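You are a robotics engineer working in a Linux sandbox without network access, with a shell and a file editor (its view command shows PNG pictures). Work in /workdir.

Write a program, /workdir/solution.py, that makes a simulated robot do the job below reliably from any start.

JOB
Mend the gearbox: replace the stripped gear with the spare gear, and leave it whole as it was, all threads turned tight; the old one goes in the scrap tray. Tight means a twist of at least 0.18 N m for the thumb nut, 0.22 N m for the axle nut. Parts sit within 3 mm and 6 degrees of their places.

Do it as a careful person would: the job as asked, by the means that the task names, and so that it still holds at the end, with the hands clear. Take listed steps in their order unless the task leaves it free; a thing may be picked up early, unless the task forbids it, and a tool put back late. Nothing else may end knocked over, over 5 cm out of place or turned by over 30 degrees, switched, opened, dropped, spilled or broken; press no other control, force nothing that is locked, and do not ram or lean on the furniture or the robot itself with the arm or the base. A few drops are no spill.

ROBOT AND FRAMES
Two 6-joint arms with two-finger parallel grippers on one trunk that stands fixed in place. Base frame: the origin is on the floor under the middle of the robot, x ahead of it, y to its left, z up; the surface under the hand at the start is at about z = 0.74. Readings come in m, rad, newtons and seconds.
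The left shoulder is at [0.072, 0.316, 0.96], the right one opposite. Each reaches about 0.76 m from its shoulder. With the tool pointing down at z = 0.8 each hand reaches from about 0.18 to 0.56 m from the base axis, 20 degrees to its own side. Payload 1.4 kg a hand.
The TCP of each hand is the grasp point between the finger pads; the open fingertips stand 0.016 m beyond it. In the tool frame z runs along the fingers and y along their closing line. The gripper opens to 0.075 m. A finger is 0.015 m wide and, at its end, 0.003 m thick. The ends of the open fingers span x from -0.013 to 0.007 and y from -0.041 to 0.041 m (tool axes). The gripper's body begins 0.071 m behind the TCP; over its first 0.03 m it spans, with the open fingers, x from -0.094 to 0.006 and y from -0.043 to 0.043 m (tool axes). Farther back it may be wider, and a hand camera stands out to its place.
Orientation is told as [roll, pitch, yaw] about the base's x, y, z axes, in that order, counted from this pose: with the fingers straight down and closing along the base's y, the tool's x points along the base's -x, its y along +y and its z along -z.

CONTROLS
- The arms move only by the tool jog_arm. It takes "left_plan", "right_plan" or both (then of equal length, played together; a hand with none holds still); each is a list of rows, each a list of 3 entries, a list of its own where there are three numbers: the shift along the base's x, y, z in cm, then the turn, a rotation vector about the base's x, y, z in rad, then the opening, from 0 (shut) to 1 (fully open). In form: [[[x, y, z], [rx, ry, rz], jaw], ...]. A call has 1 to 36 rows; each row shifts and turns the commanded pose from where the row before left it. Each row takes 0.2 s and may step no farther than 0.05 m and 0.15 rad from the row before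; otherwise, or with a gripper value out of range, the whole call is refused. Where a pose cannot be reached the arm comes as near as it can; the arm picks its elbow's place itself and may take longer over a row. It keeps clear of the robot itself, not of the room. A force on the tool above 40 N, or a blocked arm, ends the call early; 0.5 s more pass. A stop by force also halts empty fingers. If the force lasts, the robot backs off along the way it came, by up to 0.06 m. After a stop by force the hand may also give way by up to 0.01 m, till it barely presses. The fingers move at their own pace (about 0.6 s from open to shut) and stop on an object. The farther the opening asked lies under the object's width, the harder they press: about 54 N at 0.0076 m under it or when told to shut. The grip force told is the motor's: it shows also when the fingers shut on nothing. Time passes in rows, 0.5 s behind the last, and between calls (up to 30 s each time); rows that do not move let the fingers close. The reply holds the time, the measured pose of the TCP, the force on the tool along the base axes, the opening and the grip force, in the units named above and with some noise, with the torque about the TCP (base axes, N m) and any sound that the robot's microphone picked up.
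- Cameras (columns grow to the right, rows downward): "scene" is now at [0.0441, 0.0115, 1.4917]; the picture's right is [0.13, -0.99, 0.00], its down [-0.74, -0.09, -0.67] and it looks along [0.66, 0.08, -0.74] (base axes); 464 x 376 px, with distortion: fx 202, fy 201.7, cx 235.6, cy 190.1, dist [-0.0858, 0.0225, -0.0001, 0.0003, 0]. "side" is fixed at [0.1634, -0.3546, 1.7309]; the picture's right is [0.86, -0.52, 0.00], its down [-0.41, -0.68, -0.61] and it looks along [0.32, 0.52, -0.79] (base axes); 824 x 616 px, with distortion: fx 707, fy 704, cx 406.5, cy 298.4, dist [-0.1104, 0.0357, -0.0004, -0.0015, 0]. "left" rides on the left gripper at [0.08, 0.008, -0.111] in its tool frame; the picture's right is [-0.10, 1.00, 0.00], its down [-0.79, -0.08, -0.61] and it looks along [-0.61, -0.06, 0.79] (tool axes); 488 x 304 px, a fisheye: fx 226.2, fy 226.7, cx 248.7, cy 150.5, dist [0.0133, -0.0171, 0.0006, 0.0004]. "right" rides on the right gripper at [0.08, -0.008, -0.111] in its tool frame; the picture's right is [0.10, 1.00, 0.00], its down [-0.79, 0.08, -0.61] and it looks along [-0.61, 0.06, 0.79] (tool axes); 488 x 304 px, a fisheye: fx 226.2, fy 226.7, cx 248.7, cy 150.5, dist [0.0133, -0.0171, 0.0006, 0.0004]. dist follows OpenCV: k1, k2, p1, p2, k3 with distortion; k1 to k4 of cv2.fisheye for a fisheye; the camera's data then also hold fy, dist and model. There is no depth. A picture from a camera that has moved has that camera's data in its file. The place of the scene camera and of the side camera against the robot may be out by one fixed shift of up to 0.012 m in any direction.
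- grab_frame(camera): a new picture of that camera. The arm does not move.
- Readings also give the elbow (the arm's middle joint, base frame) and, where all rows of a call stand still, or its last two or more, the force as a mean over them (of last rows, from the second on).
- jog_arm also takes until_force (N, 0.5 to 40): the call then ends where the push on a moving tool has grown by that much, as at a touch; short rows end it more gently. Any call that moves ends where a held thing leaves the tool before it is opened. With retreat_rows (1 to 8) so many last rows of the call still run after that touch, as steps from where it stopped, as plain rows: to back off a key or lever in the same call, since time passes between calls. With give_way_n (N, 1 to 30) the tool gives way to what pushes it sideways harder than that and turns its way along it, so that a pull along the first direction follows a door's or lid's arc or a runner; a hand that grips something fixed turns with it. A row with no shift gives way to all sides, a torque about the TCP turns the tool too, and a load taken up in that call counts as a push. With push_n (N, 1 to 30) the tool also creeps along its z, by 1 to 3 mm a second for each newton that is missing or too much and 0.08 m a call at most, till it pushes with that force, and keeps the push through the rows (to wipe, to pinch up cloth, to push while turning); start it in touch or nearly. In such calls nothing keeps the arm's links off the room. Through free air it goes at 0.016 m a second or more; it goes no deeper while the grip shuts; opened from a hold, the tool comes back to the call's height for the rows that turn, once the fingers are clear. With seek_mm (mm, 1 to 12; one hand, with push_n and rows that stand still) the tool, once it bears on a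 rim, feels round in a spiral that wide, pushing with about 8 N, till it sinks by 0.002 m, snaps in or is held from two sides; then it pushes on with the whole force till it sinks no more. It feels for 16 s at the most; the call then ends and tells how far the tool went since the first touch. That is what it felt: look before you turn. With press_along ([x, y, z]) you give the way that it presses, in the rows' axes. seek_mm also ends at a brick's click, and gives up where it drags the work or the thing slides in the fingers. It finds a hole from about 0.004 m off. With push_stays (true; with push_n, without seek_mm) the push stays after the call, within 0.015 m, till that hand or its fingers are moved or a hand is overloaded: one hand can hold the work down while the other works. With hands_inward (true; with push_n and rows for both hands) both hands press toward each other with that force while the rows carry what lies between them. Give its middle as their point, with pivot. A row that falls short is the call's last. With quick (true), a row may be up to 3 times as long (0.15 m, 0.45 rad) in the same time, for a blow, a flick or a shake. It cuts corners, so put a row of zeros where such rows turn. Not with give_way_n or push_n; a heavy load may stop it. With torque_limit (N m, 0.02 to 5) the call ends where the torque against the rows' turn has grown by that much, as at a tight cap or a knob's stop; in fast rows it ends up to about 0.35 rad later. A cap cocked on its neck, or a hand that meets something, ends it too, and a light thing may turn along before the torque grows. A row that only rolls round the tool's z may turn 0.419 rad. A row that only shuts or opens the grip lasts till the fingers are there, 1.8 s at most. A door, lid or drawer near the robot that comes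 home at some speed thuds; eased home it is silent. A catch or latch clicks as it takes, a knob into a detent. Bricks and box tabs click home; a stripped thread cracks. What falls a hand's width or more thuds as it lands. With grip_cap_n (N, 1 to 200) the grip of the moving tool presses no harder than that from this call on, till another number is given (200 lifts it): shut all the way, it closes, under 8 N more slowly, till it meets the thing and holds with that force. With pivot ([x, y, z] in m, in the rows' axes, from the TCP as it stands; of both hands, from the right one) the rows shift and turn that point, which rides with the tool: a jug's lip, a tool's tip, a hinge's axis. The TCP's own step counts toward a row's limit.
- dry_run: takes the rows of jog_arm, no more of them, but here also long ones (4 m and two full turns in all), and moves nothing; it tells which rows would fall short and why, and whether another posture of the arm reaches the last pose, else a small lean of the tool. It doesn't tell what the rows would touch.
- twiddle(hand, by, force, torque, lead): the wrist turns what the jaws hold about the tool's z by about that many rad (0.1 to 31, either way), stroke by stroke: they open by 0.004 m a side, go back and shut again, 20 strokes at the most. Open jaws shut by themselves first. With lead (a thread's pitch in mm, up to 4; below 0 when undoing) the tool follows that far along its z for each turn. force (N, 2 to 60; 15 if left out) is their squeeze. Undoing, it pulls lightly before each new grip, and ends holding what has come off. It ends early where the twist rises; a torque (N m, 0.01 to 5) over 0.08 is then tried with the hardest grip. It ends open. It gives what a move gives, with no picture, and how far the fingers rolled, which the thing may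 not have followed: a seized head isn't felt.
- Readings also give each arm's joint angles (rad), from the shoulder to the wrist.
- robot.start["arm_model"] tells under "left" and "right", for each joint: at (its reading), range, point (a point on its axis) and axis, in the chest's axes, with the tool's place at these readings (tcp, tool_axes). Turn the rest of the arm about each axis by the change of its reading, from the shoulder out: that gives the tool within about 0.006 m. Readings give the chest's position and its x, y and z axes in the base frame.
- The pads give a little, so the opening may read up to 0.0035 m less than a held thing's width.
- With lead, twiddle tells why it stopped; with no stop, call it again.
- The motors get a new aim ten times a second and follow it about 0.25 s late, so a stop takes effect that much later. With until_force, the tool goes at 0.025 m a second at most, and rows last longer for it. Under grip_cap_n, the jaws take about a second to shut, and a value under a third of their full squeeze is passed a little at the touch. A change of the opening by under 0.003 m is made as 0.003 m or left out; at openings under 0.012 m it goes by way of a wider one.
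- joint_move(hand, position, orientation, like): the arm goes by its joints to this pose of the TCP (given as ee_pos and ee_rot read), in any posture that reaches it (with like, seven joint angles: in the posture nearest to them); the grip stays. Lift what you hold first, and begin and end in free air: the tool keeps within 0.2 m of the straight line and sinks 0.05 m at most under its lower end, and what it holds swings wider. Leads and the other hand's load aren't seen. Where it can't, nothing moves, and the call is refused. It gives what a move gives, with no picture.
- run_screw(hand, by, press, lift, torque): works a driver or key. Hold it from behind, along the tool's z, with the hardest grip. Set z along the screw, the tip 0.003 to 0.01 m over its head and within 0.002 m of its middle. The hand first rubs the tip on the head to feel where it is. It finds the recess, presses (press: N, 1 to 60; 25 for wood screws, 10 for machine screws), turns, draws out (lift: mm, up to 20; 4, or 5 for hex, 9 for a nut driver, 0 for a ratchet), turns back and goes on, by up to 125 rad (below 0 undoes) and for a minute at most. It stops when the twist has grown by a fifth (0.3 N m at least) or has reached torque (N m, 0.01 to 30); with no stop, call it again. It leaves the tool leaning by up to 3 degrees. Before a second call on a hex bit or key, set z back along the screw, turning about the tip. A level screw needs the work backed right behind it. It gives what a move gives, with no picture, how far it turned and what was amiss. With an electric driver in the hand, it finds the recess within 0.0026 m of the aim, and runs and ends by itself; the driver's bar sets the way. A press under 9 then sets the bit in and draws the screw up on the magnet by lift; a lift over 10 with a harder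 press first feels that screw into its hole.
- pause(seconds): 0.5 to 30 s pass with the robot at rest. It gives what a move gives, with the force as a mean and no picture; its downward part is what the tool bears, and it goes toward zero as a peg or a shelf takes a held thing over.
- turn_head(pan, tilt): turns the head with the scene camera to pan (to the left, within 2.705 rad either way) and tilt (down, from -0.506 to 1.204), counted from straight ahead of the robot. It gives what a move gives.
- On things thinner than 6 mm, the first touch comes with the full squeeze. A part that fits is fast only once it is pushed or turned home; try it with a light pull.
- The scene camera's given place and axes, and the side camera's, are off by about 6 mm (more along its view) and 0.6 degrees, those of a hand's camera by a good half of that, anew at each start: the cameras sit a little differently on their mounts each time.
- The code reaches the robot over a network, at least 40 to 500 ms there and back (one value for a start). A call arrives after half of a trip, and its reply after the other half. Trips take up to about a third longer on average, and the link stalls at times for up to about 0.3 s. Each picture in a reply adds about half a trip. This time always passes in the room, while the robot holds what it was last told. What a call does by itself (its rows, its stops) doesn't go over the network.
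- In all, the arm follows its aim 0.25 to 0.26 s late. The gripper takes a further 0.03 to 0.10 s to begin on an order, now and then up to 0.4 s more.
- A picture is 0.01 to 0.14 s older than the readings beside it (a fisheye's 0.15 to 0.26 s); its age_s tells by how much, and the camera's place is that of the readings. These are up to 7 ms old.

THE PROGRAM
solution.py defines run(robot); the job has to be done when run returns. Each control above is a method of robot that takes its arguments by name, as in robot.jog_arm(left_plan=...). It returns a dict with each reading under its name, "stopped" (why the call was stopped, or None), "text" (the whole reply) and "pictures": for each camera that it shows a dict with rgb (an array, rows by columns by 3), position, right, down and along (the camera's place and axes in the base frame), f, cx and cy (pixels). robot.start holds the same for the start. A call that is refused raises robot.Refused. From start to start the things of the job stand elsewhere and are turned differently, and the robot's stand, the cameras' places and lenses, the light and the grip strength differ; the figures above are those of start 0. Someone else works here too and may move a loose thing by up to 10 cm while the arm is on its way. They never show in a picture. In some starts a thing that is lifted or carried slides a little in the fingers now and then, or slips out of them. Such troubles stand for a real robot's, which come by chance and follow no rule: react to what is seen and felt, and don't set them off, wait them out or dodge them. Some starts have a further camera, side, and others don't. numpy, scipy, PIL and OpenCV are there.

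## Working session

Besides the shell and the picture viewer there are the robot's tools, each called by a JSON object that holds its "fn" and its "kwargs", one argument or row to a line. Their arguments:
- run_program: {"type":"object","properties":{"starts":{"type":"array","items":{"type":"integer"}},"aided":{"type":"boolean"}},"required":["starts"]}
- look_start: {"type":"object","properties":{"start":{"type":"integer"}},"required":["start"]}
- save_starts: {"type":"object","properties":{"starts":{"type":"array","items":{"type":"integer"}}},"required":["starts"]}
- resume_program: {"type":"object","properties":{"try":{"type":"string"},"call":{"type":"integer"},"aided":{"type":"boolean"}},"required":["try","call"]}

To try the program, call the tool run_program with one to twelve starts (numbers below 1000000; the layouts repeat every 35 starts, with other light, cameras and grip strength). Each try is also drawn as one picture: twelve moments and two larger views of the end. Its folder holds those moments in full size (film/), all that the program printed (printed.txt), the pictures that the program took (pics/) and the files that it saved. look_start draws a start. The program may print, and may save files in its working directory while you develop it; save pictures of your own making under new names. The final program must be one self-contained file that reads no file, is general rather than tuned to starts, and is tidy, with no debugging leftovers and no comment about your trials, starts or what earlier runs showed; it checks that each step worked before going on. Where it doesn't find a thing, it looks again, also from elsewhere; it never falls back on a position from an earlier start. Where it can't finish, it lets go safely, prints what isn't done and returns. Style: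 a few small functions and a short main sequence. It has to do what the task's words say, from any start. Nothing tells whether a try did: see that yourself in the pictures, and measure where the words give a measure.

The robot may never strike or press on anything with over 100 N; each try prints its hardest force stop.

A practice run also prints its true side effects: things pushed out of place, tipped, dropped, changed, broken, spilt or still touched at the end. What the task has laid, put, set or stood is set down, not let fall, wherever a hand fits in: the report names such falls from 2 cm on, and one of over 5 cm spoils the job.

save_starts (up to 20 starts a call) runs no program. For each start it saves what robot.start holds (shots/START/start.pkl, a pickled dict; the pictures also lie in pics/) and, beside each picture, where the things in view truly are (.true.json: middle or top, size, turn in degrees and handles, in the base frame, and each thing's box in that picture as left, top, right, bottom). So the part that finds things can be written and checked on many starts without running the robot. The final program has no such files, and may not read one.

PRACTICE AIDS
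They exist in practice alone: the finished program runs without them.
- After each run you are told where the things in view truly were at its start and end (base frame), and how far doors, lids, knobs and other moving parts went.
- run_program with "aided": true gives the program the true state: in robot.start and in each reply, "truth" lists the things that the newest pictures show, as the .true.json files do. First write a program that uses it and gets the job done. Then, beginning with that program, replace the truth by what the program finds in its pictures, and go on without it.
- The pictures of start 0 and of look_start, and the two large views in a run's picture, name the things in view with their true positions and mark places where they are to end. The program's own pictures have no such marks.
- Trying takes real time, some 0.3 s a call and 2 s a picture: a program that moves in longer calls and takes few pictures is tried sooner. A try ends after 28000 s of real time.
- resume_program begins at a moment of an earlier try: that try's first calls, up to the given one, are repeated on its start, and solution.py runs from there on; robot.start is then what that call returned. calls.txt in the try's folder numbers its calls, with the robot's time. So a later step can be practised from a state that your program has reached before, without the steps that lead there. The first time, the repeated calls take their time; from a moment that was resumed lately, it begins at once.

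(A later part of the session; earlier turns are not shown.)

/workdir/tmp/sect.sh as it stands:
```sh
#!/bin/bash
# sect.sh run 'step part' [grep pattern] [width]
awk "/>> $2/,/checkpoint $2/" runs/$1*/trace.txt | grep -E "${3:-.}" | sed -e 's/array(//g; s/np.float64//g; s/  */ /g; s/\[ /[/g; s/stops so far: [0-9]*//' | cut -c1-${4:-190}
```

```bash
cd /workdir; tmp/sect.sh 041_start161 'scrap stripped gear' '.' 170 | sed -n 20,100p
```

```text
403 t1049 grip 45 w 45.3 at [299. 161.7 741.4] 
404 t1052 move l tcp [-156.4 -189.5 61.1] yaw -30 miss [0.9 -0.2 0.3] F [-0.5 0.1 -1.9] w 45.3 
<< set_down True 
>> fetch stripped gear
>> upright_poses stripped gear
406 t1054 move l tcp [-155.2 -187.8 103.6] yaw -30 miss [1.1 1.7 1.5] F [-0.1 0.2 -1.7] w 48.3 
407 t1058 move l tcp [-156.8 -185. 108.1] yaw -66 miss [4.3 -0.6 5.5] F [1.8 -1.2 0.3] w 48.3 
408 t1060 move l tcp [-161.6 -183.4 66. ] yaw -66 miss [-0.6 1. -2.7] F [-0.2 -0.2 2.5] w 48.3 
410 t1061 fit l err [14.2 3.9 -4.8 33.3 35.6 -54.2] box 0.54 
410 t1061 fit l err [14.3 3.3 -5. 36.7 34.4 -54.1] box 0.56 stripped gear 96/0.56 ([300.3, 161.4]), -66) [([298., 163., 754.]), -66.0, 0)]
410 t1061 fit l err [14.7 3.3 -5. 37.1 34.9 -54.6] box 0.56 stripped gear 96/0.56 ([300.5, 161.6]), -65) [([298., 163., 754.]), -66.0, 0)]
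<< sight True 
<< hover_over left [298.3 166.5 773.7] yaw -65 lean 42 w 27 True 
411 t1064 move l tcp [-162. -182.5 30.3] yaw -65 miss [-2.6 1.5 -3.4] F [0. -0.4 2.3] w 48.3 
412 t1066 move l tcp [-157.7 -183.8 35. ] yaw -65 miss [1.6 0.2 1.3] F [-0.3 -1.1 -1. ] w 48.3 
413 t1068 nudge [-1.6 -0.2] tcp [-159. -184.7 34.4] yaw -65
414 t1069 grip 0 w 27.1 tcp [-159.1 -184.4 34.4] yaw -65 
415 t1071 move l at [303.9 159.8 768.5] miss [2.9 -1.8 3.4] F [0.1 0.8 -3.9] w 27.1 
416 t1073 move l at [306.4 159.8 788.6] miss [2.3 0.3 3.4] F [0.4 -0.8 -2.5] w 27.1 
417 t1078 move l at [619.1 30.1 791. ] miss [-0.8 -2.5 1.9] F [-5.4 3.4 -0.2] w 27.1 
419 t1079 fit l err [14.7 3.3 -5. 37.1 34.9 -54.6] box None stripped gear 96/0.56 hand [19.4 -0.1 28.8] [-667.9 3.8] at [619.9 30.6 791.7] [([609., 43., 800.]), -14.0, 3)
 hold stripped gear 83/0.33 [20.1 -0.3 28.8] [-669.4 8.3] at [619.4 30.5 791.3] -13 [([609., 43., 800.]), -14.0, 3)]
420 t1079 fit l err [14.7 3.3 -5. 37.1 34.9 -54.6] box None stripped gear 83/0.33 hand [20.1 -0.3 28.8] [-669.4 8.3] at [619.4 30.5 791.3] [([609., 43., 799.]), -14.0, 3)
420 t1079 fit l err [19. 6.3 -8.5 29.3 40. -56.3] box None tray 154/0.25 stripped gear 83/0.33 hand [20.1 -0.3 28.8] [-669.4 8.3] at [622.9 30.2 787.2] ([609.7, 33.5]), 2
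420 t1079 fit l err [16.9 4.5 -8.6 31.6 41.5 -54.9] box None tray 153/0.26 stripped gear 83/0.33 hand [20.1 -0.3 28.8] [-669.4 8.3] at [620.2 30.2 787. ] ([606.5, 34.3]),
420 t1079 fit l err [17.6 7. -0.6 18.3 42.3 -54.3] box None tray 168/0.58 stripped gear 83/0.33 hand [20.1 -0.3 28.8] [-669.4 8.3] at [620.5 29.9 794.6] ([621.4, -14.5]),
420 t1079 fit l err [16.4 6.6 -0.7 17.9 42.1 -54.5] box None tray 169/0.58 stripped gear 83/0.33 hand [20.1 -0.3 28.8] [-669.4 8.3] at [619.3 30. 794.6] ([620.1, -14.4]),
<< sight True 
421 t1083 move l at [609.4 -12.2 791.9] miss [-2.1 -2.2 2.9] F [-5.8 4.6 -0.2] w 27.1 
423 t1084 fit l err [16.4 6.6 -0.7 17.9 42.1 -54.5] box None stripped gear 83/0.33 hand [20.1 -0.3 28.8] [-669.4 8.3] at [610.6 -11.7 793.7] [([596., 6., 797.]), 7.0, 3)]
 hold stripped gear 83/0.31 [20.2 -0.3 28.8] [-671.7 8.1] at [610.5 -11.8 793.7] 7 [([596., 6., 797.]), 7.0, 3)]
424 t1084 fit l err [16.4 6.6 -0.7 17.9 42.1 -54.5] box None stripped gear 83/0.31 hand [20.2 -0.3 28.8] [-671.7 8.1] at [610.5 -11.8 793.7] [([596., 6., 797.]), 7.0, 3)]
424 t1084 fit l err [21.6 3. 4.1 18.9 73.6 -56. ] box None tray 159/0.72 stripped gear 83/0.31 hand [20.2 -0.3 28.8] [-671.7 8.1] at [607.7 -13.8 796.4] ([625.8, -6.9]), 
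424 t1084 fit l err [21.7 5.1 4. 20.5 74. -55. ] box None tray 159/0.72 stripped gear 83/0.31 hand [20.2 -0.3 28.8] [-671.7 8.1] at [609.1 -11.8 796.5] ([627.3, -4.8]), 1
<< sight True 
425 t1090 move l at [626.1 -6. 755.6] miss [6.5 -5.4 15.5] F [-0.9 0.2 4.2] w 27.1 
426 t1092 move l at [624.1 -5.7 779.8] miss [-1.8 0.2 -5.8] F [0.9 -0.3 -1.9] w 27.1 
<< set_down False 
427 t1094 move l at [622.3 -7.4 789.3] miss [-1.7 -2.1 0.2] F [-1. 0.7 -2.5] w 27.1 
428 t1095 move l at [618.5 1.6 783.5] miss [0.1 1.8 -5.5] F [6. -3.8 -1.6] w 27.1 
430 t1096 fit l err [21.7 5.1 4. 20.5 74. -55. ] box None stripped gear 83/0.31 hand [20.2 -0.3 28.8] [-671.7 8.1] at [616.9 1.1 781.7] [([603., 16., 783.]), 7.0, 2)]
 hold stripped gear 82/0.30 [20.2 -0.3 28.8] [-671.7 8.1] at [616.9 1.1 781.7] 8 [([603., 16., 783.]), 7.0, 2)]
431 t1096 fit l err [21.7 5.1 4. 20.5 74. -55. ] box None stripped gear 82/0.30 hand [20.2 -0.3 28.8] [-671.7 8.1] at [616.9 1.1 781.7] [([603., 16., 783.]), 7.0, 2)]
431 t1096 fit l err [24.3 3.9 1.8 26.3 85.7 -55. ] box None tray 189/0.70 stripped gear 82/0.30 hand [20.2 -0.3 28.8] [-671.7 8.1] at [617.1 1. 779. ] ([626.3, -3.4]), 11
431 t1096 fit l err [23.8 4.1 1.8 26.3 85.8 -54.9] box None tray 189/0.70 stripped gear 82/0.30 hand [20.2 -0.3 28.8] [-671.7 8.1] at [616.8 1.4 779. ] ([626. , -3.1]), 1
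<< sight True 
432 t1101 move l at [626.8 -4. 752.9] miss [8.4 -5.1 12.8] F [0.7 -1. 5.4] w 27.1 
433 t1103 move l at [625.4 -3. 775.6] miss [-1.2 0.8 -7.3] F [-0.2 0.2 -2. ] w 27.1 
<< set_down False 
434 t1105 move l at [622.5 -1.5 780.9] miss [-2.6 1.1 -8.2] F [0. 0.4 -2.1] w 27.1 
435 t1107 move l at [625.9 -2.4 792.1] miss [-0.4 1. 3.1] F [-6.6 4.3 0. ] w 27.1 
437 t1108 fit l err [23.8 4.1 1.8 26.3 85.8 -54.9] box None stripped gear 82/0.30 hand [20.2 -0.3 28.8] [-671.7 8.1] at [626.3 -3.2 794.3] [([612., 12., 798.]), 8.0, 1)]
 hold stripped gear 84/0.27 [20.2 -0.3 28.8] [-671.7 8.1] at [626.3 -3.2 794.3] 8 [([612., 12., 798.]), 8.0, 1)]
438 t1108 fit l err [23.8 4.1 1.8 26.3 85.8 -54.9] box None stripped gear 84/0.27 hand [20.2 -0.3 28.8] [-671.7 8.1] at [626.3 -3.2 794.3] [([612., 12., 798.]), 8.0, 1)]
438 t1108 fit l err [20.9 6. 2.6 16.4 70.4 -55.1] box None tray 139/0.71 stripped gear 84/0.27 hand [20.2 -0.3 28.8] [-671.7 8.1] at [626.3 -3.4 795.5] ([626.7, -4.3]), 1
438 t1108 fit l err [21.2 5.9 2.6 16.2 70. -55.2] box None tray 139/0.71 stripped gear 84/0.27 hand [20.2 -0.3 28.8] [-671.7 8.1] at [626.5 -3.7 795.5] ([626.8, -4.6]), 1
<< sight True 
439 t1113 move l at [633.1 -11. 754.8] miss [5.2 -5.6 14.7] F [-4. 3.1 2.1] w 27.1 
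440 t1116 move l at [632.5 -8.9 778.9] miss [-0.3 2. -5.9] F [1.8 0.5 -2.2] w 27.1 
<< set_down False 
446 t1125 move l at [633.1 -9.9 794.2] miss [0.4 -1.2 5.7] F [-4.5 4. -0.6] w 27.1 
447 t1127 move l at [590.8 23.2 785.3] miss [0.9 2.2 -3.7] F [3.8 -3. -0.4] w 27.1 
449 t1128 fit l err [21.2 5.9 2.6 16.2 70. -55.2] box None stripped gear 84/0.27 hand [20.2 -0.3 28.8] [-671.7 8.1] at [589.9 22.9 783.6] [([581., 36., 788.]), -18.0, 2)]
 hold stripped gear 82/0.32 [20.1 -0.6 28.8] [-673.6 11.4] at [589.9 22.6 783.7] -18 [([581., 36., 788.]), -18.0, 2)]
450 t1128 fit l err [21.2 5.9 2.6 16.2 70. -55.2] box None stripped gear 82/0.32 hand [20.1 -0.6 28.8] [-673.6 11.4] at [589.9 22.6 783.7] [([581., 36., 788.]), -18.0, 2)
450 t1128 fit l err [20.8 8.5 -5.1 6.1 83.3 -56.6] box None tray 222/0.19 stripped gear 82/0.32 hand [20.1 -0.6 28.8] [-673.6 11.4] at [587.5 24.6 774.6] ([594.9, 15. ]),
450 t1128 fit l err [13.9 14.5 -10.9 -20.4 53.8 -65.3] box None tray 215/0.31 stripped gear 82/0.32 hand [20.1 -0.6 28.8] [-673.6 11.4] at [586.6 24.8 771. ] ([604. , 3.3
450 t1128 fit l err [20.1 12. 9.1 -23.3 50. -47.8] box None tray 154/0.14 stripped gear 82/0.32 hand [20.1 -0.6 28.8] [-673.6 11.4] at [591.6 20.3 791.3] ([618.2, -75.9])
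450 t1128 fit l err [18.1 9.9 7.1 -18.2 43.3 -54.4] box None tray 153/0.16 stripped gear 82/0.32 hand [20.1 -0.6 28.8] [-673.6 11.4] at [590.3 19.1 790.1] ([617.7, -70.5]
450 t1128 fit l err [21.7 6.1 1.5 -6. 82.2 -56.9] box None tray 191/0.32 stripped gear 82/0.32 hand [20.1 -0.6 28.8] [-673.6 11.4] at [586. 19.9 781.1] ([607.8, -17.7]), 
450 t1128 fit l err [17.1 2.7 -0.9 19.2 61.4 -55.8] box None tray 183/0.56 stripped gear 82/0.32 hand [20.1 -0.6 28.8] [-673.6 11.4] at [586.6 21.4 781.1] ([618. , -14.6]
<< sight True cpu 1.1
451 t1132 move l at [584.6 23.2 782. ] miss [-1.5 1.9 -6.3] F [-0.6 0.4 -2.1] w 27.1 
452 t1134 move l at [607.3 -13.1 792. ] miss [-2.1 -2.7 3. ] F [-4.7 4.7 0. ] w 27.1 
454 t1135 fit l err [17.1 2.7 -0.9 19.2 61.4 -55.8] box None stripped gear 82/0.32 hand [20.1 -0.6 28.8] [-673.6 11.4] at [608.9 -12.9 793.6] [([599., 6., 799.]), 8.0, 2)
 hold stripped gear 84/0.28 [20.1 -0.6 28.8] [-673.6 11.4] at [608.9 -12.9 793.6] 8 [([599., 6., 799.]), 8.0, 2)]
455 t1135 fit l err [17.1 2.7 -0.9 19.2 61.4 -55.8] box None stripped gear 84/0.28 hand [20.1 -0.6 28.8] [-673.6 11.4] at [608.9 -12.9 793.6] [([599., 6., 799.]), 8.0, 2)
455 t1135 fit l err [20. -0.3 4.4 20.1 77.9 -56.5] box None tray 154/0.72 stripped gear 84/0.28 hand [20.1 -0.6 28.8] [-673.6 11.4] at [607. -14.9 797.8] ([621.9, -8. ]),
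455 t1135 fit l err [19.9 1.5 4.3 21.4 78.2 -56.1] box None tray 154/0.71 stripped gear 84/0.28 hand [20.1 -0.6 28.8] [-673.6 11.4] at [608.1 -13.2 797.8] ([623. , -6.2])
<< sight True 
456 t1141 move l at [620.9 -5.7 755.4] miss [5.8 -3.7 15.3] F [-2. 0.8 3.6] w 27.1 
```

```bash
cd /workdir; tmp/sect.sh 041_start167 'scrap stripped gear' '>>|<<|Trouble|sight|truth|true' 170 | sed -n 1,90p
```

```text
>> scrap stripped gear
>> lift_off
>> upright_poses tray
>> park
<< free_spot [359.9 80.2 740.1] up [0. 0. 100.] yaw -72 
<< is_bare True 
<< set_down True 
>> fetch stripped gear
>> upright_poses stripped gear
<< sight False cpu 5.6
<< hover_over None cpu 5.8
<< sight False cpu 5.4
<< hover_over None cpu 5.6
<< sight True cpu 2.1
<< sight True cpu 1.9
<< hover_over right [358.2 76.1 773.7] yaw 37 lean 42 w 27 True cpu 4.3
<< sight True 
<< sight True 
<< set_down True 
>> withdraw
>> free_hands
<< is_in_tray False [570.3 -297. 740. ] up [0. 0. 100.] yaw -47 [([564., -273., 758.]), -120.0, 0)]
Trouble: the stripped gear is not in the tray.
>> free_hands
>> scrap stripped gear
>> withdraw
>> free_hands
<< is_in_tray False [570.3 -297. 740. ] up [0. 0. 100.] yaw -47 [([564., -273., 758.]), -120.0, 0)]
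>> upright_poses tray
>> fetch stripped gear
>> upright_poses stripped gear
<< makeshift None 
<< hover_over None 
>> stray_poses stripped gear
>> inspect stripped gear
<< inspect False cpu 1.8 None [([564., -273., 758.]), -120.0, 0)]
>> inspect stripped gear
<< inspect False None [([564., -273., 758.]), -120.0, 0)]
>> inspect stripped gear
<< inspect False None [([564., -273., 758.]), -120.0, 0)]
>> inspect stripped gear
<< inspect False None [([564., -273., 758.]), -120.0, 0)]
>> inspect stripped gear
<< inspect False None [([564., -273., 758.]), -120.0, 0)]
>> inspect stripped gear
<< inspect False None [([564., -273., 758.]), -120.0, 0)]
>> inspect stripped gear
<< inspect False None [([564., -273., 758.]), -120.0, 0)]
>> inspect stripped gear
<< inspect False None [([564., -273., 758.]), -120.0, 0)]
Trouble: the stripped gear is nowhere to be had.
>> free_hands
>> scrap stripped gear
<< height_on_pin None 
>> withdraw
>> free_hands
<< is_in_tray True None [([564., -273., 758.]), -120.0, 0)]
```

```bash
cd /workdir; tmp/sect.sh 041_start161 'scrap stripped gear' '>>|<<|Trouble|grip|  *move' 150 | sed -n 60,140p
```

```text
458 t1145 move l at [615.8 -1.4 779.5] miss [-2.1 2. -9.5] F [-0.2 -0.5 -2.2] w 27.1 
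459 t1146 move l at [615. 0.9 782.9] miss [0.9 2.4 -6.1] F [4.5 -3.3 -1.1] w 27.1 
<< sight True 
464 t1154 move l at [618.4 -5.4 753.4] miss [4.5 -5.1 13.2] F [0.9 -0.6 3.7] w 27.1 
465 t1156 move l at [618.5 -3.2 775.7] miss [0.2 2. -7.6] F [0. 0.5 -2.6] w 27.1 
<< set_down False 
466 t1158 move l at [618. -0.3 781.7] miss [-0.2 3.1 -7.3] F [4.5 -3.4 -1.2] w 27.1 
467 t1159 move l at [623.7 -5.1 791.9] miss [1.5 0.5 2.9] F [-5.7 3.1 0.3] w 27.1 
<< sight True 
471 t1166 move l at [631.4 -13.8 755. ] miss [7.8 -6.7 14.8] F [-5.4 4.9 1.1] w 27.1 
472 t1168 move l at [630.7 -11.3 778.7] miss [-0.4 2.2 -6.3] F [0.3 0. -1.8] w 27.1 
<< set_down False 
473 t1170 move l at [628.8 -10.5 781.4] miss [-1.6 1. -7.6] F [4.1 -2.9 -1.1] w 27.1 
474 t1171 move l at [622.6 -5.9 782.7] miss [0.3 1.2 -6.3] F [5.3 -3.7 -1.1] w 27.1 
<< sight True 
478 t1177 move l at [630.4 -8.1 753. ] miss [7.1 -3.3 12.8] F [-0.3 -1.3 4.8] w 27.1 
479 t1180 move l at [627.5 -5.2 774.2] miss [-2.4 2.4 -8.7] F [-0.9 -0.7 -1.4] w 27.1 
<< set_down False 
>> withdraw
>> free_hands
>> park
<< free_spot [539.7 160. 740.3] up [0. 1. 100.] yaw -16 
483 t1186 move l at [626.5 -4.1 781.4] miss [0.7 0.9 -4. ] F [3.7 -2.7 -1.4] w 27.1 
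484 t1189 move l at [542. 160.5 786. ] miss [2.2 0.5 0.7] F [3.2 -1.5 -0.2] w 27.1 
485 t1190 move l at [541.6 158.9 782.1] miss [1.7 -1.1 1.8] F [0.2 -0.4 1.6] w 27.1 
<< is_bare True 
488 t1196 move l at [547.3 156.5 744.9] miss [6.6 -3.1 8.4] F [0. -0.5 3.7] w 27.1 
490 t1198 grip 45 w 45.1 at [547.9 156.1 746.5] 
491 t1200 move l tcp [83.3 -191.6 67.4] yaw -16 miss [-1.4 0.2 -1.8] F [1.1 0.3 -1.1] w 45.1 
<< set_down True 
493 t1203 move l tcp [82.3 -190.8 100.1] yaw -16 miss [-1. 0.8 -2. ] F [0.3 0.7 -2.5] w 45.1 
494 t1208 move l tcp [-156.9 -34.1 212.6] yaw 0 miss [0.7 0.3 2.6] F [2.5 -0.9 1.2] w 45.1 
<< is_in_tray False cpu 1.0 [547.3 156.5 740. ] up [0. 0. 100.] yaw -16 [([541., 167., 754.]), -16.0, 0)]
Trouble: the stripped gear is not in the tray.
>> free_hands
>> scrap stripped gear
>> withdraw
>> free_hands
<< is_in_tray False [547.3 156.5 740. ] up [0. 0. 100.] yaw -16 [([541., 167., 754.]), -16.0, 0)]
>> upright_poses tray
>> fetch stripped gear
>> stray_poses stripped gear
>> inspect stripped gear
503 t1220 move l tcp [46.8 -211.8 99.7] yaw 24 miss [-2.2 0.1 -2.1] F [-1.8 2.2 0.8] w 75.0 
504 t1222 move l tcp [49.4 -212.5 61.8] yaw 24 miss [0.4 -0.6 0.5] F [0.4 0.7 0.9] w 75.0 
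507 t1226 move l tcp [41.5 -196.1 100.3] yaw 24 miss [0.1 1.3 -1.1] F [-0.1 -0.5 -2.8] w 75.0 
508 t1229 move l tcp [47.7 -178.9 99.5] yaw -16 miss [0.6 2.5 -1.7] F [-0.1 -0.3 0.1] w 75.0 
509 t1231 move l tcp [46.3 -182.4 68.2] yaw -17 miss [-0.9 -1. -0.2] F [0.2 0.4 1.3] w 75.0 
<< inspect True cpu 8.6 [533.8 166. 740. ] up [0. 0. 100.] yaw -6 [([541., 167., 754.]), -16.0, 0)]
512 t1242 move l tcp [69.1 -184.6 72.5] yaw -6 miss [-1.7 -0.8 -0.8] F [-3. 0.8 0.7] w 48.1 
513 t1244 move l tcp [70.1 -183.6 68.1] yaw -6 miss [-0.7 0.2 -0.6] F [-3.4 1.5 1.5] w 48.1 
<< sight True cpu 1.3
<< hover_over left [534.1 166.7 773.7] yaw 0 lean 42 w 27 True cpu 1.3
516 t1249 move l tcp [74.3 -185.3 32.5] yaw -1 miss [-2.2 -1.6 -1.2] F [-2.3 1.4 0.7] w 48.1 
518 t1252 grip 0 w 28.3 tcp [77.6 -184.5 34.8] yaw -0 
519 t1254 move l at [538.8 165.9 763.5] miss [-0.6 0.1 -1.5] F [-0.3 0. -2.4] w 28.3 
520 t1256 move l at [538.6 166. 784.9] miss [-0.3 0.1 -0.2] F [0. 0.9 -2. ] w 28.3 
521 t1258 move l at [622. 29.9 792. ] miss [-1.1 -0.1 3. ] F [-5.4 3. -1.3] w 28.3 
<< sight True 
525 t1263 move l at [610.3 10.8 795.1] miss [-1.5 -4.5 2.9] F [-3.7 3.9 -1. ] w 28.3 
<< sight True 
529 t1269 move l at [616.6 15.6 746.2] miss [3.6 0.4 6.2] F [0.8 0. 0.7] w 28.3 
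531 t1271 grip 46 w 46.2 at [616.4 15.1 747.6] 
532 t1274 move l tcp [152.1 -333.7 63.1] yaw -10 miss [-2.1 0.6 -7.2] F [-0.6 0.2 -1.2] w 46.2 
<< set_down True 
>> withdraw
>> free_hands
535 t1278 move l tcp [150.6 -332.3 95.1] yaw -10 miss [-1.2 1.4 -7. ] F [-0.6 0. -1. ] w 46.2 
536 t1284 move l tcp [-157.8 -33.2 213.1] yaw -0 miss [-0.1 1.2 3.1] F [1.8 -0.4 0.9] w 46.2 
<< is_in_tray True [616.6 15.6 740. ] up [0. 0. 100.] yaw -10 [([617., 18., 758.]), -26.0, 0)]
```

```bash
cd /workdir; cat src/vis.py | sed -n 1,260p
```

```text
from collections import namedtuple
from copy import copy
from functools import lru_cache
from itertools import cycle, islice, product

import cv2
import numpy as np
from scipy import ndimage
from scipy.spatial.transform import Rotation as Rot


# ---------------------------------------------------------------- poses

def rotation(vector):
    return cv2.Rodrigues(np.asarray(vector, float))[0]


def rotvec(R):
    return Rot.from_matrix(R).as_rotvec()


def pose(p=(0, 0, 0), R=np.eye(3)):
    T = np.eye(4)
    T[:3, :3], T[:3, 3] = R, p
    return T


def upright(p=(0, 0, 0), yaw=0.0):
    return pose(p, rotation([0, 0, yaw]))


def yaw_of(T):
    return np.arctan2(-T[0, 1], T[1, 1])


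def apply(T, X):
    return X @ T[:3, :3].T + T[:3, 3]


def inv(T):
    return np.linalg.inv(T)


def norm(v):
    return np.linalg.norm(v, axis=-1)


def unit(v):
    return v / norm(v)[..., None]


def twist(d, pivot):
    """The motion that shifts pivot by d[:3] and turns about it by d[3:]."""
    R = rotation(d[3:])
    return pose(pivot + d[:3] - R @ pivot, R)


def moved(T, d):
    return pose(T[:3, 3] + d[:3], rotation(d[3:]) @ T[:3, :3])


def difference(A, B):
    """The shift and turn that lead from pose B to pose A."""
    return np.r_[A[:3, 3] - B[:3, 3], rotvec(A[:3, :3] @ B[:3, :3].T)]


def raised(T, dz):
    return pose([0, 0, dz]) @ T


def wrapped(angle, period=2 * np.pi):
    return (angle + period / 2) % period - period / 2


def ramp(x, low, high):
    return np.clip((x - low) / (high - low), 0, 1)


# ---------------------------------------------------------------- pictures

TABLE_Z = 0.74
TABLE_RGB = np.array([105., 135., 155.])
TABLE, RED, YELLOW, BLUE, BLACK, METAL, WHITE, BROWN, BRASS, LIGHT, ANY = range(11)


def sample(image, uv):
    uv = uv.astype(np.float32)
    return cv2.remap(image, uv[..., 0], uv[..., 1], cv2.INTER_LINEAR, borderMode=cv2.BORDER_REPLICATE)


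def table_colour(raw):
    px = cv2.GaussianBlur(raw, (0, 0), 2).reshape(-1, 3) + 1
    blue = np.log(px[:, 2] / px[:, 0])
    lit = px[:, 1] > 0.6 * np.percentile(px[:, 1], 75)
    top = np.percentile(blue[lit], 85)
    return np.median(px[lit & (np.abs(blue - top) < 0.08)], 0)


def likeness(rgb):
    """How well each pixel fits each material, from 0 to 1."""
    r, g, b = np.log(np.moveaxis(np.maximum(rgb, 0), -1, 0) + 6)
    light, cool = np.exp(g), b - r
    red = ramp(r - g, 0.25, 0.55) * ramp(g - b, 0.7, 0.4)
    yellow = ramp(g - b, 0.3, 0.65) * ramp(r - g, 0.75, 0.5)
    blue = ramp(cool, 0.52, 0.75)
    table = ramp(cool, 0.12, 0.27) * ramp(cool, 0.68, 0.52) * ramp(light, 30, 60)
    plain = (1 - red) * (1 - yellow) * (1 - blue)
    black = ramp(light, 100, 65) * plain
    white = ramp(light, 40, 110) * ramp(cool, 0.3, 0.17) * plain
    brown = ramp(-cool, 0.1, 0.35) * (1 - red)
    brass = np.maximum(ramp(-cool, 0.05, 0.4) * ramp(r - g, 0.9, 0.55), 0.3 * black)
    metal, anything = 0.3 + 0.7 * plain, np.ones_like(r)
    return np.stack([table, red, yellow, blue, black, metal, white, brown, brass, 1 - black, anything], -1)


class View:
    """A picture, balanced on the table's colour, with its camera at pose T. free marks the usable pixels."""

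    def __init__(self, pic):
        R = np.array([pic['right'], pic['down'], pic['along']]).T
        self.T = pose(pic['position'], Rot.from_matrix(R).as_matrix())
        self.f, self.c = np.array([pic['f'], pic.get('fy', pic['f'])]), np.array([pic['cx'], pic['cy']])
        self.fisheye = pic.get('model') == 'fisheye'
        self.k = np.asarray(pic['dist'], float)[:4 if self.fisheye else 2]
        raw = pic['rgb'].astype(np.float32)
        self.size = np.array(raw.shape[1::-1])
        self.rgb = cv2.GaussianBlur((raw * (TABLE_RGB / table_colour(raw))).astype(np.float32), (0, 0), 0.6)
        self.dx, self.dy = (cv2.Scharr(self.rgb, cv2.CV_32F, *order) / 32 for order in ((1, 0), (0, 1)))
        self.likeness = likeness(self.rgb)
        v, u = np.indices(raw.shape[:2])
        lit = (cv2.GaussianBlur(raw.max(2), (0, 0), 2) > 8) | (np.hypot(u - self.c[0], v - self.c[1]) < 0.9 * self.f[0])
        self.free = cv2.erode(lit.astype(np.uint8), np.ones((9, 9), np.uint8))

    def bulge(self, a):
        return 1 + sum(k * np.minimum(a, 1.5) ** (2 * i + 2) for i, k in enumerate(self.k))

    def project(self, X):
        P = (X - self.T[:3, 3]) @ self.T[:3, :3]
        r = np.hypot(P[..., 0], P[..., 1]) + 1e-12
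        a = np.arctan2(r, P[..., 2]) if self.fisheye else r / np.maximum(P[..., 2], 1e-3)
        return P[..., :2] * (a * self.bulge(a) / r)[..., None] * self.f + self.c

    def rays(self, uv):
        m = (uv - self.c) / self.f
        a = d = norm(m) + 1e-12
        for _ in range(6):
            a = d / self.bulge(a)
        a = a if self.fisheye else np.arctan(a)
        return np.concatenate([m * (np.sin(a) / d)[..., None], np.cos(a)[..., None]], -1) @ self.T[:3, :3].T

    def pixels(self, uv):
        ij = np.clip(np.round(uv).astype(int), 0, self.size - 1)
        return ij[..., 1], ij[..., 0]

    def is_free(self, uv):
        return np.all((uv > 2) & (uv < self.size - 3), -1) & (self.free[self.pixels(uv)] > 0)


# ---------------------------------------------------------------- shapes

ANGLES = np.linspace(0, 2 * np.pi, 721)


def polar(radius):
    return np.c_[np.cos(ANGLES), np.sin(ANGLES)] * np.reshape(radius, (-1, 1))


def hexagon(flat):
    return flat / np.cos(wrapped(ANGLES, np.pi / 3))


def toothed(count, root, tip):
    return np.interp(np.abs(wrapped(ANGLES * count / (2 * np.pi), 1)), [0.115, 0.305], [tip, root])


def spaced(line, z, step):
    """Evenly spaced points along a level line at height z."""
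    length = np.r_[0, np.cumsum(norm(np.diff(line, axis=0)))]
    even = np.linspace(0, length[-1], max(20, int(length[-1] / step)) + 1)
    return np.c_[np.interp(even, length, line[:, 0]), np.interp(even, length, line[:, 1]), np.full(len(even), z)]


class Solid:
    """An upright box (size: a pair of half widths) or tube (size: its radius, or radii by angle), given in mm.

    edges names those that show well: top, bottom, sides, and the rim of the hole above and underneath."""

    def __init__(self, material, size, z0, z1, edges='tbs', x=0.0, y=0.0, yaw=0.0, bore=0.0):
        self.material, self.edges, self.T = material, edges, upright([x / 1e3, y / 1e3, 0], yaw)
        self.z, self.bore, self.size = np.array([z0, z1]) / 1e3, bore / 1e3, np.array(size) / 1e3
        self.is_box, self.is_round = self.size.size == 2, self.size.size == 1
        self.outline = self.size * [[1, 1], [-1, 1], [-1, -1], [1, -1], [1, 1]] if self.is_box else polar(self.size)
        self.radius = norm(self.outline).max()
        step = 0.002 if self.is_box or self.is_round else 0.0012
        self.rims = [spaced(self.outline, z, step) for z, key in zip(self.z, 'bt') if key in edges]
        self.rims += [spaced(polar(self.bore), z, step) for z, key in zip(self.z, 'uh') if key in edges]
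        scales = np.linspace(self.bore / self.radius, 1, int((self.radius - self.bore) / 0.003) + 2)
        rings = [(scale, z) for scale in scales for z in self.z] + [(1, z) for z in np.arange(*self.z, 0.003)[1:]]
        self.points = apply(self.T, np.vstack([spaced(self.outline * scale, z, 0.003) for scale, z in rings]))

    def hit(self, o, d):
        """The distance along each ray from o to this solid, both in the solid's frame."""
        d = np.where(np.abs(d) < 1e-9, 1e-9, d)
        near, far = np.sort((self.z[:, None] - o[2]) / d[:, 2], 0)
        if self.is_box:
            for i in (0, 1):
                a, b = np.sort((np.array([-1, 1])[:, None] * self.size[i] - o[i]) / d[:, i], 0)
                near, far = np.maximum(near, a), np.minimum(far, b)
        else:
            flat = d[:, 0] ** 2 + d[:, 1] ** 2
            mid = -(d[:, :2] @ o[:2]) / flat
            off = o[:2] @ o[:2] - mid ** 2 * flat
            outer, inner = (np.sqrt(np.maximum(r ** 2 - off, 0) / flat) for r in (self.radius, self.bore))
            near, far = np.maximum(near, mid - outer), np.minimum(far, mid + outer)
            near = np.where(np.abs(near - mid) < inner, mid + inner, near)
        near = np.where((near < far) & (near > 0), near, np.inf)
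        if not self.is_box and not self.is_round:
            i = np.flatnonzero(np.isfinite(near))
            t = near[i] + (far[i] - near[i]) * np.linspace(0, 1, 10)[:, None] ** 2
            x, y = o[0] + t * d[i, 0], o[1] + t * d[i, 1]
            inside = np.hypot(x, y) < np.interp(np.arctan2(-y, -x) + np.pi, ANGLES, self.size)
            near[i] = np.where(inside, t, np.inf).min(0)
        return near

    def lines(self, o):
        """Polylines along the edges that may show from o."""
        if 's' not in self.edges:
            return self.rims
        bearing = unit(self.outline - o[:2]) @ [-o[1], o[0]]
        levels = max(4, int(np.ptp(self.z) / 0.002))
        return self.rims + [np.linspace(np.r_[c, self.z[0]], np.r_[c, self.z[1]], levels)
                            for c in self.outline[[bearing.argmin(), bearing.argmax()]]]


def placed(parts):
    return [(solid, part.T @ solid.T) for part in parts for solid in part.solids]


def cast(parts, origin, rays):
    """The distance to, and the material of, the first solid along each ray."""
    depth, material = np.full(len(rays), np.inf), np.full(len(rays), TABLE)
    for solid, T in placed(parts):
        to = apply(T, np.array([0, 0, solid.z.mean()])) - origin
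        close = np.flatnonzero((rays @ to) ** 2 > to @ to - solid.radius ** 2 - np.ptp(solid.z) ** 2 / 4)
        if len(close):
            t = solid.hit((origin - T[:3, 3]) @ T[:3, :3], rays[close] @ T[:3, :3])
            material[close[t < depth[close]]] = solid.material
            depth[close] = np.minimum(depth[close], t)
    return depth, material


# ---------------------------------------------------------------- laying shapes on a picture's edges

SEEN = 0.4  # the share of its edges from which on a thing counts as seen


def normals(view, X, along):
    """Normals of edge points in the picture, and how many pixels of edge each point stands for."""
    tangent = (view.project(X + 0.05 * along) - view.project(X)) * 20
    return unit(tangent[:, ::-1] * [-1, 1] + 1e-9), norm(tangent)
```

```bash
cd /workdir; cat src/vis.py | sed -n 260,510p
```

```text
    return unit(tangent[:, ::-1] * [-1, 1] + 1e-9), norm(tangent)


def visible_edges(view, parts, others):
    """The parts' edge points that show: places, normals, materials either side, weights and owners."""
    eye = view.T[:3, 3]
    lines = [(i, apply(T, line)) for i, part in enumerate(parts) for solid, T in placed([part])
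             for line in solid.lines((eye - T[:3, 3]) @ T[:3, :3])]
    X, along = np.vstack([(l[1:] + l[:-1]) / 2 for _, l in lines]), np.vstack([np.diff(l, axis=0) for _, l in lines])
    owner = np.concatenate([np.full(len(l) - 1, i) for i, l in lines])
    uv, (normal, length) = view.project(X), normals(view, X, along)
    i = np.flatnonzero(view.is_free(uv + 2 * normal) & view.is_free(uv - 2 * normal))
    i = i[cast(parts + others, eye, unit(X[i] - eye))[0] > norm(X[i] - eye) - 0.0012]
    sides = np.array([cast(parts + others, eye, view.rays(uv[i] + s * normal[i]))[1] for s in (-1.8, 1.8)])
    weight = np.minimum(length[i] / 2.5, 1) * np.where(sides[0] == sides[1], 0.4, 1)
    return X[i], normal[i], sides, weight, owner[i]


def find_edges(view, X, normal, sides, reach):
    """The best few edges in the picture across each point: their offsets in pixels, and their scores."""
    s = np.arange(-reach - 2, reach + 2.1, 0.5)
    grid = view.project(X)[:, None] + s[None, :, None] * normal[:, None]
    dx, dy = sample(view.dx, grid), sample(view.dy, grid)
    across = norm(dx * normal[:, :1, None] + dy * normal[:, 1:, None])
    total = np.sqrt((dx ** 2 + dy ** 2).sum(2)) + 1e-3
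    free = view.is_free(grid)
    fit = [view.likeness[(*view.pixels(grid), material[:, None])] * free for material in sides]
    here = across[:, 4:-4]
    score = (here >= across[:, 3:-5]) * (here > across[:, 5:-3]) * ramp(here, 2, 14) * (across / total)[:, 4:-4] ** 4
    score *= (0.05 + fit[0][:, :-8]) * (0.05 + fit[1][:, 8:]) * free[:, 4:-4]
    before, after = across[:, 2:-6], across[:, 6:-2]
    offset = s[4:-4] + np.clip(0.5 * (after - before) / np.maximum(2 * here - before - after, 1e-3), -0.5, 0.5)
    best = np.argsort(-score, 1)[:, :4]
    return np.take_along_axis(offset, best, 1), np.take_along_axis(score, best, 1)


def jacobian(view, X, normal, pivot):
    uv = view.project(X)
    G = np.stack([((view.project(X + 1e-5 * e) - uv) * normal).sum(1) for e in np.eye(3)], 1) / 1e-5
    return np.hstack([G, np.cross(X - pivot, G)])


def match(offset, score, predicted, sigma):
    """How surely each point has an edge near its predicted offset, and where that is."""
    p = score * np.exp(-0.5 * ((offset - predicted[:, None]) / sigma) ** 2)
    total = p.sum(1) + 1e-12
    return total / (total + 0.1), (p * offset).sum(1) / total


def settle(J, edges, weight, slack, so_far, reach):
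    """The step that lays the points on the edges found, trusting ever nearer ones only; and how surely each lies."""
    step = np.zeros(len(slack))
    for sigma in np.repeat(np.geomspace(reach / 2, 0.6, 6), 3):
        sure, target = match(*edges, J @ step, sigma)
        Jw = J.T * sure * weight / (sigma ** 2 + 1)
        step = np.linalg.solve(Jw @ J + np.diag(slack ** -2), Jw @ target - so_far / slack ** 2)
    return step, sure


def align(view, parts, others, pivot, slack, reach=(8, 3, 2), held=None):
    """Move the camera (about pivot) and the parts, each within its slack, till the parts' edges lie on the picture's.

    held moves with the camera. Notes in each part how much of its edges should show and what share was found."""
    if not parts:
        return
    slack = np.concatenate([slack] + [part.slack for part in parts]) + 1e-6
    so_far = np.zeros(len(slack))
    for part in parts:
        part.shown = part.found = 0.0
    for r in reach:
        X, normal, sides, weight, owner = visible_edges(view, parts, others + [held] * bool(held))
        if len(X) < 8:
            return
        J = np.zeros((len(X), 1 + len(parts), 6))
        J[:, 0] = -jacobian(view, X, normal, pivot)
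        J[range(len(X)), 1 + owner] = jacobian(view, X, normal, np.array([part.T[:3, 3] for part in parts])[owner])
        step, sure = settle(J.reshape(len(X), -1), find_edges(view, X, normal, sides, r), weight, slack, so_far, r)
        so_far += step
        for thing in [view] + [held] * bool(held):
            thing.T = twist(step[:6], pivot) @ thing.T
        for i, (part, d) in enumerate(zip(parts, step[6:].reshape(-1, 6))):
            part.T, part.shown = moved(part.T, d), weight[owner == i].sum()
            part.found = (sure * weight)[owner == i].sum() / (part.shown + 1)


def lay_on(view, part, others, slack, reach=(8, 3, 2)):
    """Fit one part to a picture whose camera is placed already."""
    part.slack = slack
    align(view, [part], others, view.T[:3, 3], np.zeros(6), reach)


def swivelled(view, parts):
    """The camera's pose, panned and tilted to where the parts best cover their own colours in the picture."""
    eye, rays = view.T[:3, 3], view.rays(np.argwhere(view.free[::4, ::4])[:, ::-1] * 4.0)
    material = cast(parts, eye, rays)[1]
    rays, material = rays[material != TABLE], material[material != TABLE]
    evidence = view.likeness * (1 - view.likeness[..., :1])
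    turns = [rotation(view.T[:3, :2] @ angles) for angles in product(np.linspace(-0.14, 0.14, 29), repeat=2)]
    R = max(turns, key=lambda R: evidence[(*view.pixels(view.project(eye + rays @ R)), material)].sum())
    return pose(eye, R @ view.T[:3, :3])


def agreement(view, part, others):
    """The share of a part's edges that the picture has where the part is thought to be."""
    X, normal, sides, weight, _ = visible_edges(view, [part], others)
    if len(X) < 8:
        return 0.0
    return match(*find_edges(view, X, normal, sides, 2), np.zeros(len(X)), 1.0)[0] @ weight / (weight.sum() + 1)


def find_turn(view, part, others):
    """Turn a part, and slide a long one lengthwise, to where its teeth, lobes or holes fit clearly better, if any."""
    width, length = np.ptp(part.points[:, :2], axis=0)
    slides = max(0, int((length - width) / 0.004)) * part.is_long
    turns = wrapped(np.arange(0, part.period - 1e-6, np.pi if part.is_long else 0.0015 / part.radius), part.period)
    start, fits = part.T, []
    for turn, k in product(turns, range(-slides, slides + 1)):
        part.T = start @ upright([0, 0.002 * k, 0], turn)
        fits.append((agreement(view, part, others) - 0.03 * (abs(turn) > 0.1 or abs(k) > 1), part.T))
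    part.T = max(fits, key=lambda fit: fit[0], default=(0, start))[1]


def examine(view, part, guesses, others, slack):
    """Fit a part from the best of some guesses at its pose, the first being the likeliest; whether it shows."""
    fits = []
    for guess in guesses:
        part.T = guess
        lay_on(view, part, others, slack)
        strain = np.sum((difference(part.T, guess) / (slack + 1e-4))[:5] ** 2)
        fits.append((part.found - 0.02 * strain - 0.05 * bool(fits), part.T))
    part.T = max(fits, key=lambda fit: fit[0])[1]
    if not part.is_long:
        find_turn(view, part, others)
    lay_on(view, part, others, slack / 2, (3, 2))
    return part.found > SEEN and part.shown > 15


# ---------------------------------------------------------------- finding things

STEP = 0.003


def square(half):
    n = int(half / STEP)
    return np.moveaxis(np.mgrid[-n:n + 1, -n:n + 1], 0, -1) * STEP


def footprint(part, yaw):
    """The part's materials as seen from above, the cells that show it, and a ring of cells around it."""
    gap = 0.003 + np.ptp(part.solids[0].z) / 2
    cells, known = square(part.radius + gap + 0.012), part.T
    part.T = upright(yaw=yaw)
    rays = unit(np.insert(cells.reshape(-1, 2), 2, -10.0, 1))
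    material = cast([part], np.array([0, 0, 10.0]), rays)[1].reshape(cells.shape[:2])
    part.T, away = known, ndimage.distance_transform_edt(~ndimage.binary_fill_holes(material != TABLE)) * STEP
    return material, material != TABLE, (away > gap) & (away < gap + 0.01)


def likely_poses(view, part, centre, span, others, backdrop=TABLE):
    """Scores and upright poses, level with centre and within span of it, where the picture looks most like the part."""
    middle, eye = part.solids[0].z.mean() + 0.003, view.T[:3, 3]
    grid = np.insert(square(span + part.radius), 2, middle, 2) + centre
    uv, hidden = view.project(grid), np.isfinite(cast(others, eye, unit(grid - eye).reshape(-1, 3))[0])
    free = (view.is_free(uv) & ~hidden.reshape(grid.shape[:2])).astype(np.float32)
    like = view.likeness[view.pixels(uv)] * free[..., None]
    like[..., 1:ANY] *= 1 - like[..., :1]
    total = lambda image, cells: cv2.filter2D(image, -1, cells.astype(np.float32), borderType=cv2.BORDER_CONSTANT)
    yaws, scores = np.arange(16 if part.is_long else 1) * np.pi / 16, []
    for yaw in yaws:
        material, inside, ring = footprint(part, yaw)
        fit = sum(total(like[..., m], material == m) for m in np.unique(material[inside]))
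        around = total(like[..., backdrop], ring) / (total(free, ring) * 0.8 + ring.sum() * 0.2)
        scores.append(fit / (total(free, inside) * 0.6 + inside.sum() * 0.4) * around ** 2)
    best, turn = np.max(scores, 0), yaws[np.argmax(scores, 0)]
    peaks = np.argwhere((best == ndimage.maximum_filter(best, 15)) & (best > 0.12))
    peaks = [tuple(ij) for ij in peaks if all(norm(grid[tuple(ij)][:2] - p.T[:2, 3]) > 0.02 for p in others)]
    peaks = sorted(peaks, key=lambda ij: -best[ij])[:3]
    return [(best[ij], upright(grid[ij] - [0, 0, middle], turn[ij])) for ij in peaks]


def is_bare(view, X, others):
    """Whether the picture shows plain table under the points X, as far as the known things let it be seen."""
    under = view.project(X * [1, 1, 0] + [0, 0, TABLE_Z])
    region = cv2.fillPoly(np.zeros_like(view.free), [cv2.convexHull(np.round(under).astype(np.int32))], 1)
    odd = cv2.dilate(region, np.ones((13, 13))) * view.free * (view.likeness[..., TABLE] < 0.3)
    rows, columns = np.nonzero(odd)
    odd[rows, columns] = np.isinf(cast(others, view.T[:3, 3], view.rays(np.c_[columns, rows].astype(float)))[0])
    return ndimage.binary_opening(odd, np.ones((7, 7))).sum() < 100


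def stray_places(view, part, others):
    """Places, on the table or on other things, where the picture has a part's colour that nothing known explains."""
    eye, body = view.T[:3, 3], part.solids[0]
    rays = view.rays(np.argwhere(np.ones_like(view.free))[:, ::-1].astype(float))
    depth, expected = cast(others, eye, rays)
    depth = np.minimum(depth, (eye[2] - TABLE_Z) / np.maximum(-rays[:, 2], 0.1))
    like = view.likeness.reshape(len(rays), -1)
    odd = like[:, body.material] * (1 - like[range(len(rays)), expected]) * (1 - like[:, TABLE])
    blobs = ndimage.label(ndimage.binary_opening(odd.reshape(view.free.shape) * view.free > 0.4, np.ones((3, 3))))[0]
    for pixels in ndimage.value_indices(blobs.ravel(), ignore_value=0).values():
        distance, ray = np.percentile(depth[pixels], 20), unit(rays[pixels].mean(0))
        if 0.15 < len(pixels[0]) * (distance / view.f[0]) ** 2 / cv2.contourArea(body.outline.astype(np.float32)) < 2.5:
            yield eye + ray * (distance + part.middle[2] / ray[2])


def colour_gain(view, part, others):
    """By how much the part's outline holds its own colours rather than those of what would show without it."""
    eye, uv = view.T[:3, 3], view.project(apply(part.T, part.points[::5]))
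    uv = uv[view.is_free(uv)]
    (near, own), (far, other) = (cast(things, eye, view.rays(uv)) for things in ([part], others))
    like, shows = view.likeness[view.pixels(uv)], np.flatnonzero(near < far)
    return (like[shows, own[shows]] - like[shows, other[shows]]).sum() / (len(shows) + 5)


def lies(part, middle):
    """Poses, upright and upside down first, in which a part may lie about its middle."""
    turns = np.arange(8 if part.is_long else 1) * np.pi / 8
    for tilt, count in zip(np.radians([0, 180, 35, 65, 90, 115, 145]), (1, 1, 6, 8, 12, 8, 6)):
        for angles in product(np.arange(count) * 2 * np.pi / count, [tilt], turns):
            yield pose(middle, Rot.from_euler('ZYZ', angles).as_matrix()) @ pose(-part.middle)


def fit_lie(views, part, T, others, slack, reach):
    """Fit a part to each picture in turn, beginning at T; its score, its pose and whether the pictures bear it out."""
    part.T, scores = T, []
    for view in views:
        ray, gap = part.T[:3, 3] - view.T[:3, 3], apply(part.T, part.points)[:, 2].min() - TABLE_Z
        if gap < 0.02:
            part.T = pose(-ray * gap / ray[2]) @ part.T
        lay_on(view, part, others, np.repeat(slack, 3), reach)
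        scores.append((part.found, np.sqrt(part.shown), colour_gain(view, part, others)))
    found, size, colour = np.transpose(scores)
    return (found * size) @ (1 + colour), part.T, found.mean() > 0.35 and colour.max() > 0.3


def find_lie(views, part, p, others):
    """The pose of a part that lies in any way near p, if these pictures show it."""
    fits = []
    for view in views:
        q = min(stray_places(view, part, others), key=lambda q: norm(q - p), default=p + 1)
        if norm(q - p) < 0.05:
            reach = (int(max(4, 0.35 * view.f[0] * part.radius / norm(q - view.T[:3, 3]))), 4, 2)
            rough = [fit_lie([view], part, T, others, (0.005, 0.2), reach) for T in lies(part, q)]
            for _, part.T, _ in rough[:2] + sorted(rough[2:], key=lambda fit: -fit[0])[:6]:
                find_turn(view, part, others)
                T = fit_lie(views, part, part.T, others, (0.003, 0.1), (4, 2))[1]
                fits.append(fit_lie(views, part, T, others, (0.002, 0.05), (3, 2)))
    _, T, borne_out = max(fits, key=lambda fit: fit[0], default=(0, None, False))
    return T if borne_out else None
```

```bash
cd /workdir; grep -n "tray" runs/041_start161/trace.txt | sed -e 's/array(//g; s/np.float64//g; s/  */ /g' | sed -n '1,6p;20,24p' | cut -c1-330; grep -n "tray" src/parts.py; python3 ov.py 041_start161 1.5 2 424,431,455,524 
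```

```text
26:>> upright_poses tray
329:>> upright_poses tray
362:420 t1079 fit l err [ 19. 6.3 -8.5 29.3 40. -56.3] box None tray 154/0.25 stripped gear 83/0.33 hand [20.1 -0.3 28.8] [-669.4 8.3] at [622.9 30.2 787.2] ([609.7, 33.5]), 26) [([607., 19., 744.]), -154.0, None), ([607., 19., 754.]), -154.0, 0)]
363:420 t1079 fit l err [ 16.9 4.5 -8.6 31.6 41.5 -54.9] box None tray 153/0.26 stripped gear 83/0.33 hand [20.1 -0.3 28.8] [-669.4 8.3] at [620.2 30.2 787. ] ([606.5, 34.3]), 26) [([607., 19., 744.]), -154.0, None), ([607., 19., 754.]), -154.0, 0)]
364:420 t1079 fit l err [ 17.6 7. -0.6 18.3 42.3 -54.3] box None tray 168/0.58 stripped gear 83/0.33 hand [20.1 -0.3 28.8] [-669.4 8.3] at [620.5 29.9 794.6] ([621.4, -14.5]), 115) [([607., 19., 744.]), -154.0, None), ([607., 19., 754.]), -154.0, 0)]
365:420 t1079 fit l err [ 16.4 6.6 -0.7 17.9 42.1 -54.5] box None tray 169/0.58 stripped gear 83/0.33 hand [20.1 -0.3 28.8] [-669.4 8.3] at [619.3 30. 794.6] ([620.1, -14.4]), 115) [([607., 19., 744.]), -154.0, None), ([607., 19., 754.]), -154.0, 0)]
417:455 t1135 fit l err [ 19.9 1.5 4.3 21.4 78.2 -56.1] box None tray 154/0.71 stripped gear 84/0.28 hand [20.1 -0.6 28.8] [-673.6 11.4] at [608.1 -13.2 797.8] ([623. , -6.2]), 116) [([607., 19., 744.]), -154.0, None), ([607., 19., 754.]), -154.0, 0)]
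427:463 t1148 fit l err [ 24.6 -0.1 3.5 28.7 102.6 -56.4] box None tray 193/0.72 stripped gear 83/0.32 hand [20.2 -0.5 28.8] [-680.9 33.7] at [613.4 0.7 777.7] ([621.9, -4.3]), 116) [([607., 19., 744.]), -154.0, None), ([607., 19., 754.]), -154.0, 0)]
428:463 t1148 fit l err [ 21.7 0.8 2. 25.6 88.8 -56. ] box None tray 193/0.70 stripped gear 83/0.32 hand [20.2 -0.5 28.8] [-680.9 33.7] at [613.4 1. 776.9] ([621.8, -4.3]), 116) [([607., 19., 744.]), -154.0, None), ([607., 19., 754.]), -154.0, 0)]
438:470 t1160 fit l err [ 18.4 2.3 2.1 18.7 70.7 -55.9] box None tray 140/0.69 stripped gear 82/0.28 hand [20.2 -0.5 28.8] [-680.9 33.7] at [624.8 -6.1 794. ] ([622.2, -5.8]), 116) [([607., 19., 744.]), -154.0, None), ([607., 19., 754.]), -154.0, 0)]
439:470 t1160 fit l err [ 18.6 2.1 2.1 18.8 70.6 -56.1] box None tray 140/0.70 stripped gear 82/0.28 hand [20.2 -0.5 28.8] [-680.9 33.7] at [624.9 -6.5 794. ] ([622.3, -6.2]), 116) [([607., 19., 744.]), -154.0, None), ([607., 19., 754.]), -154.0, 0)]
97:        Part('tray', [Solid(RED, rounded, 0, 28)], 180)]
```

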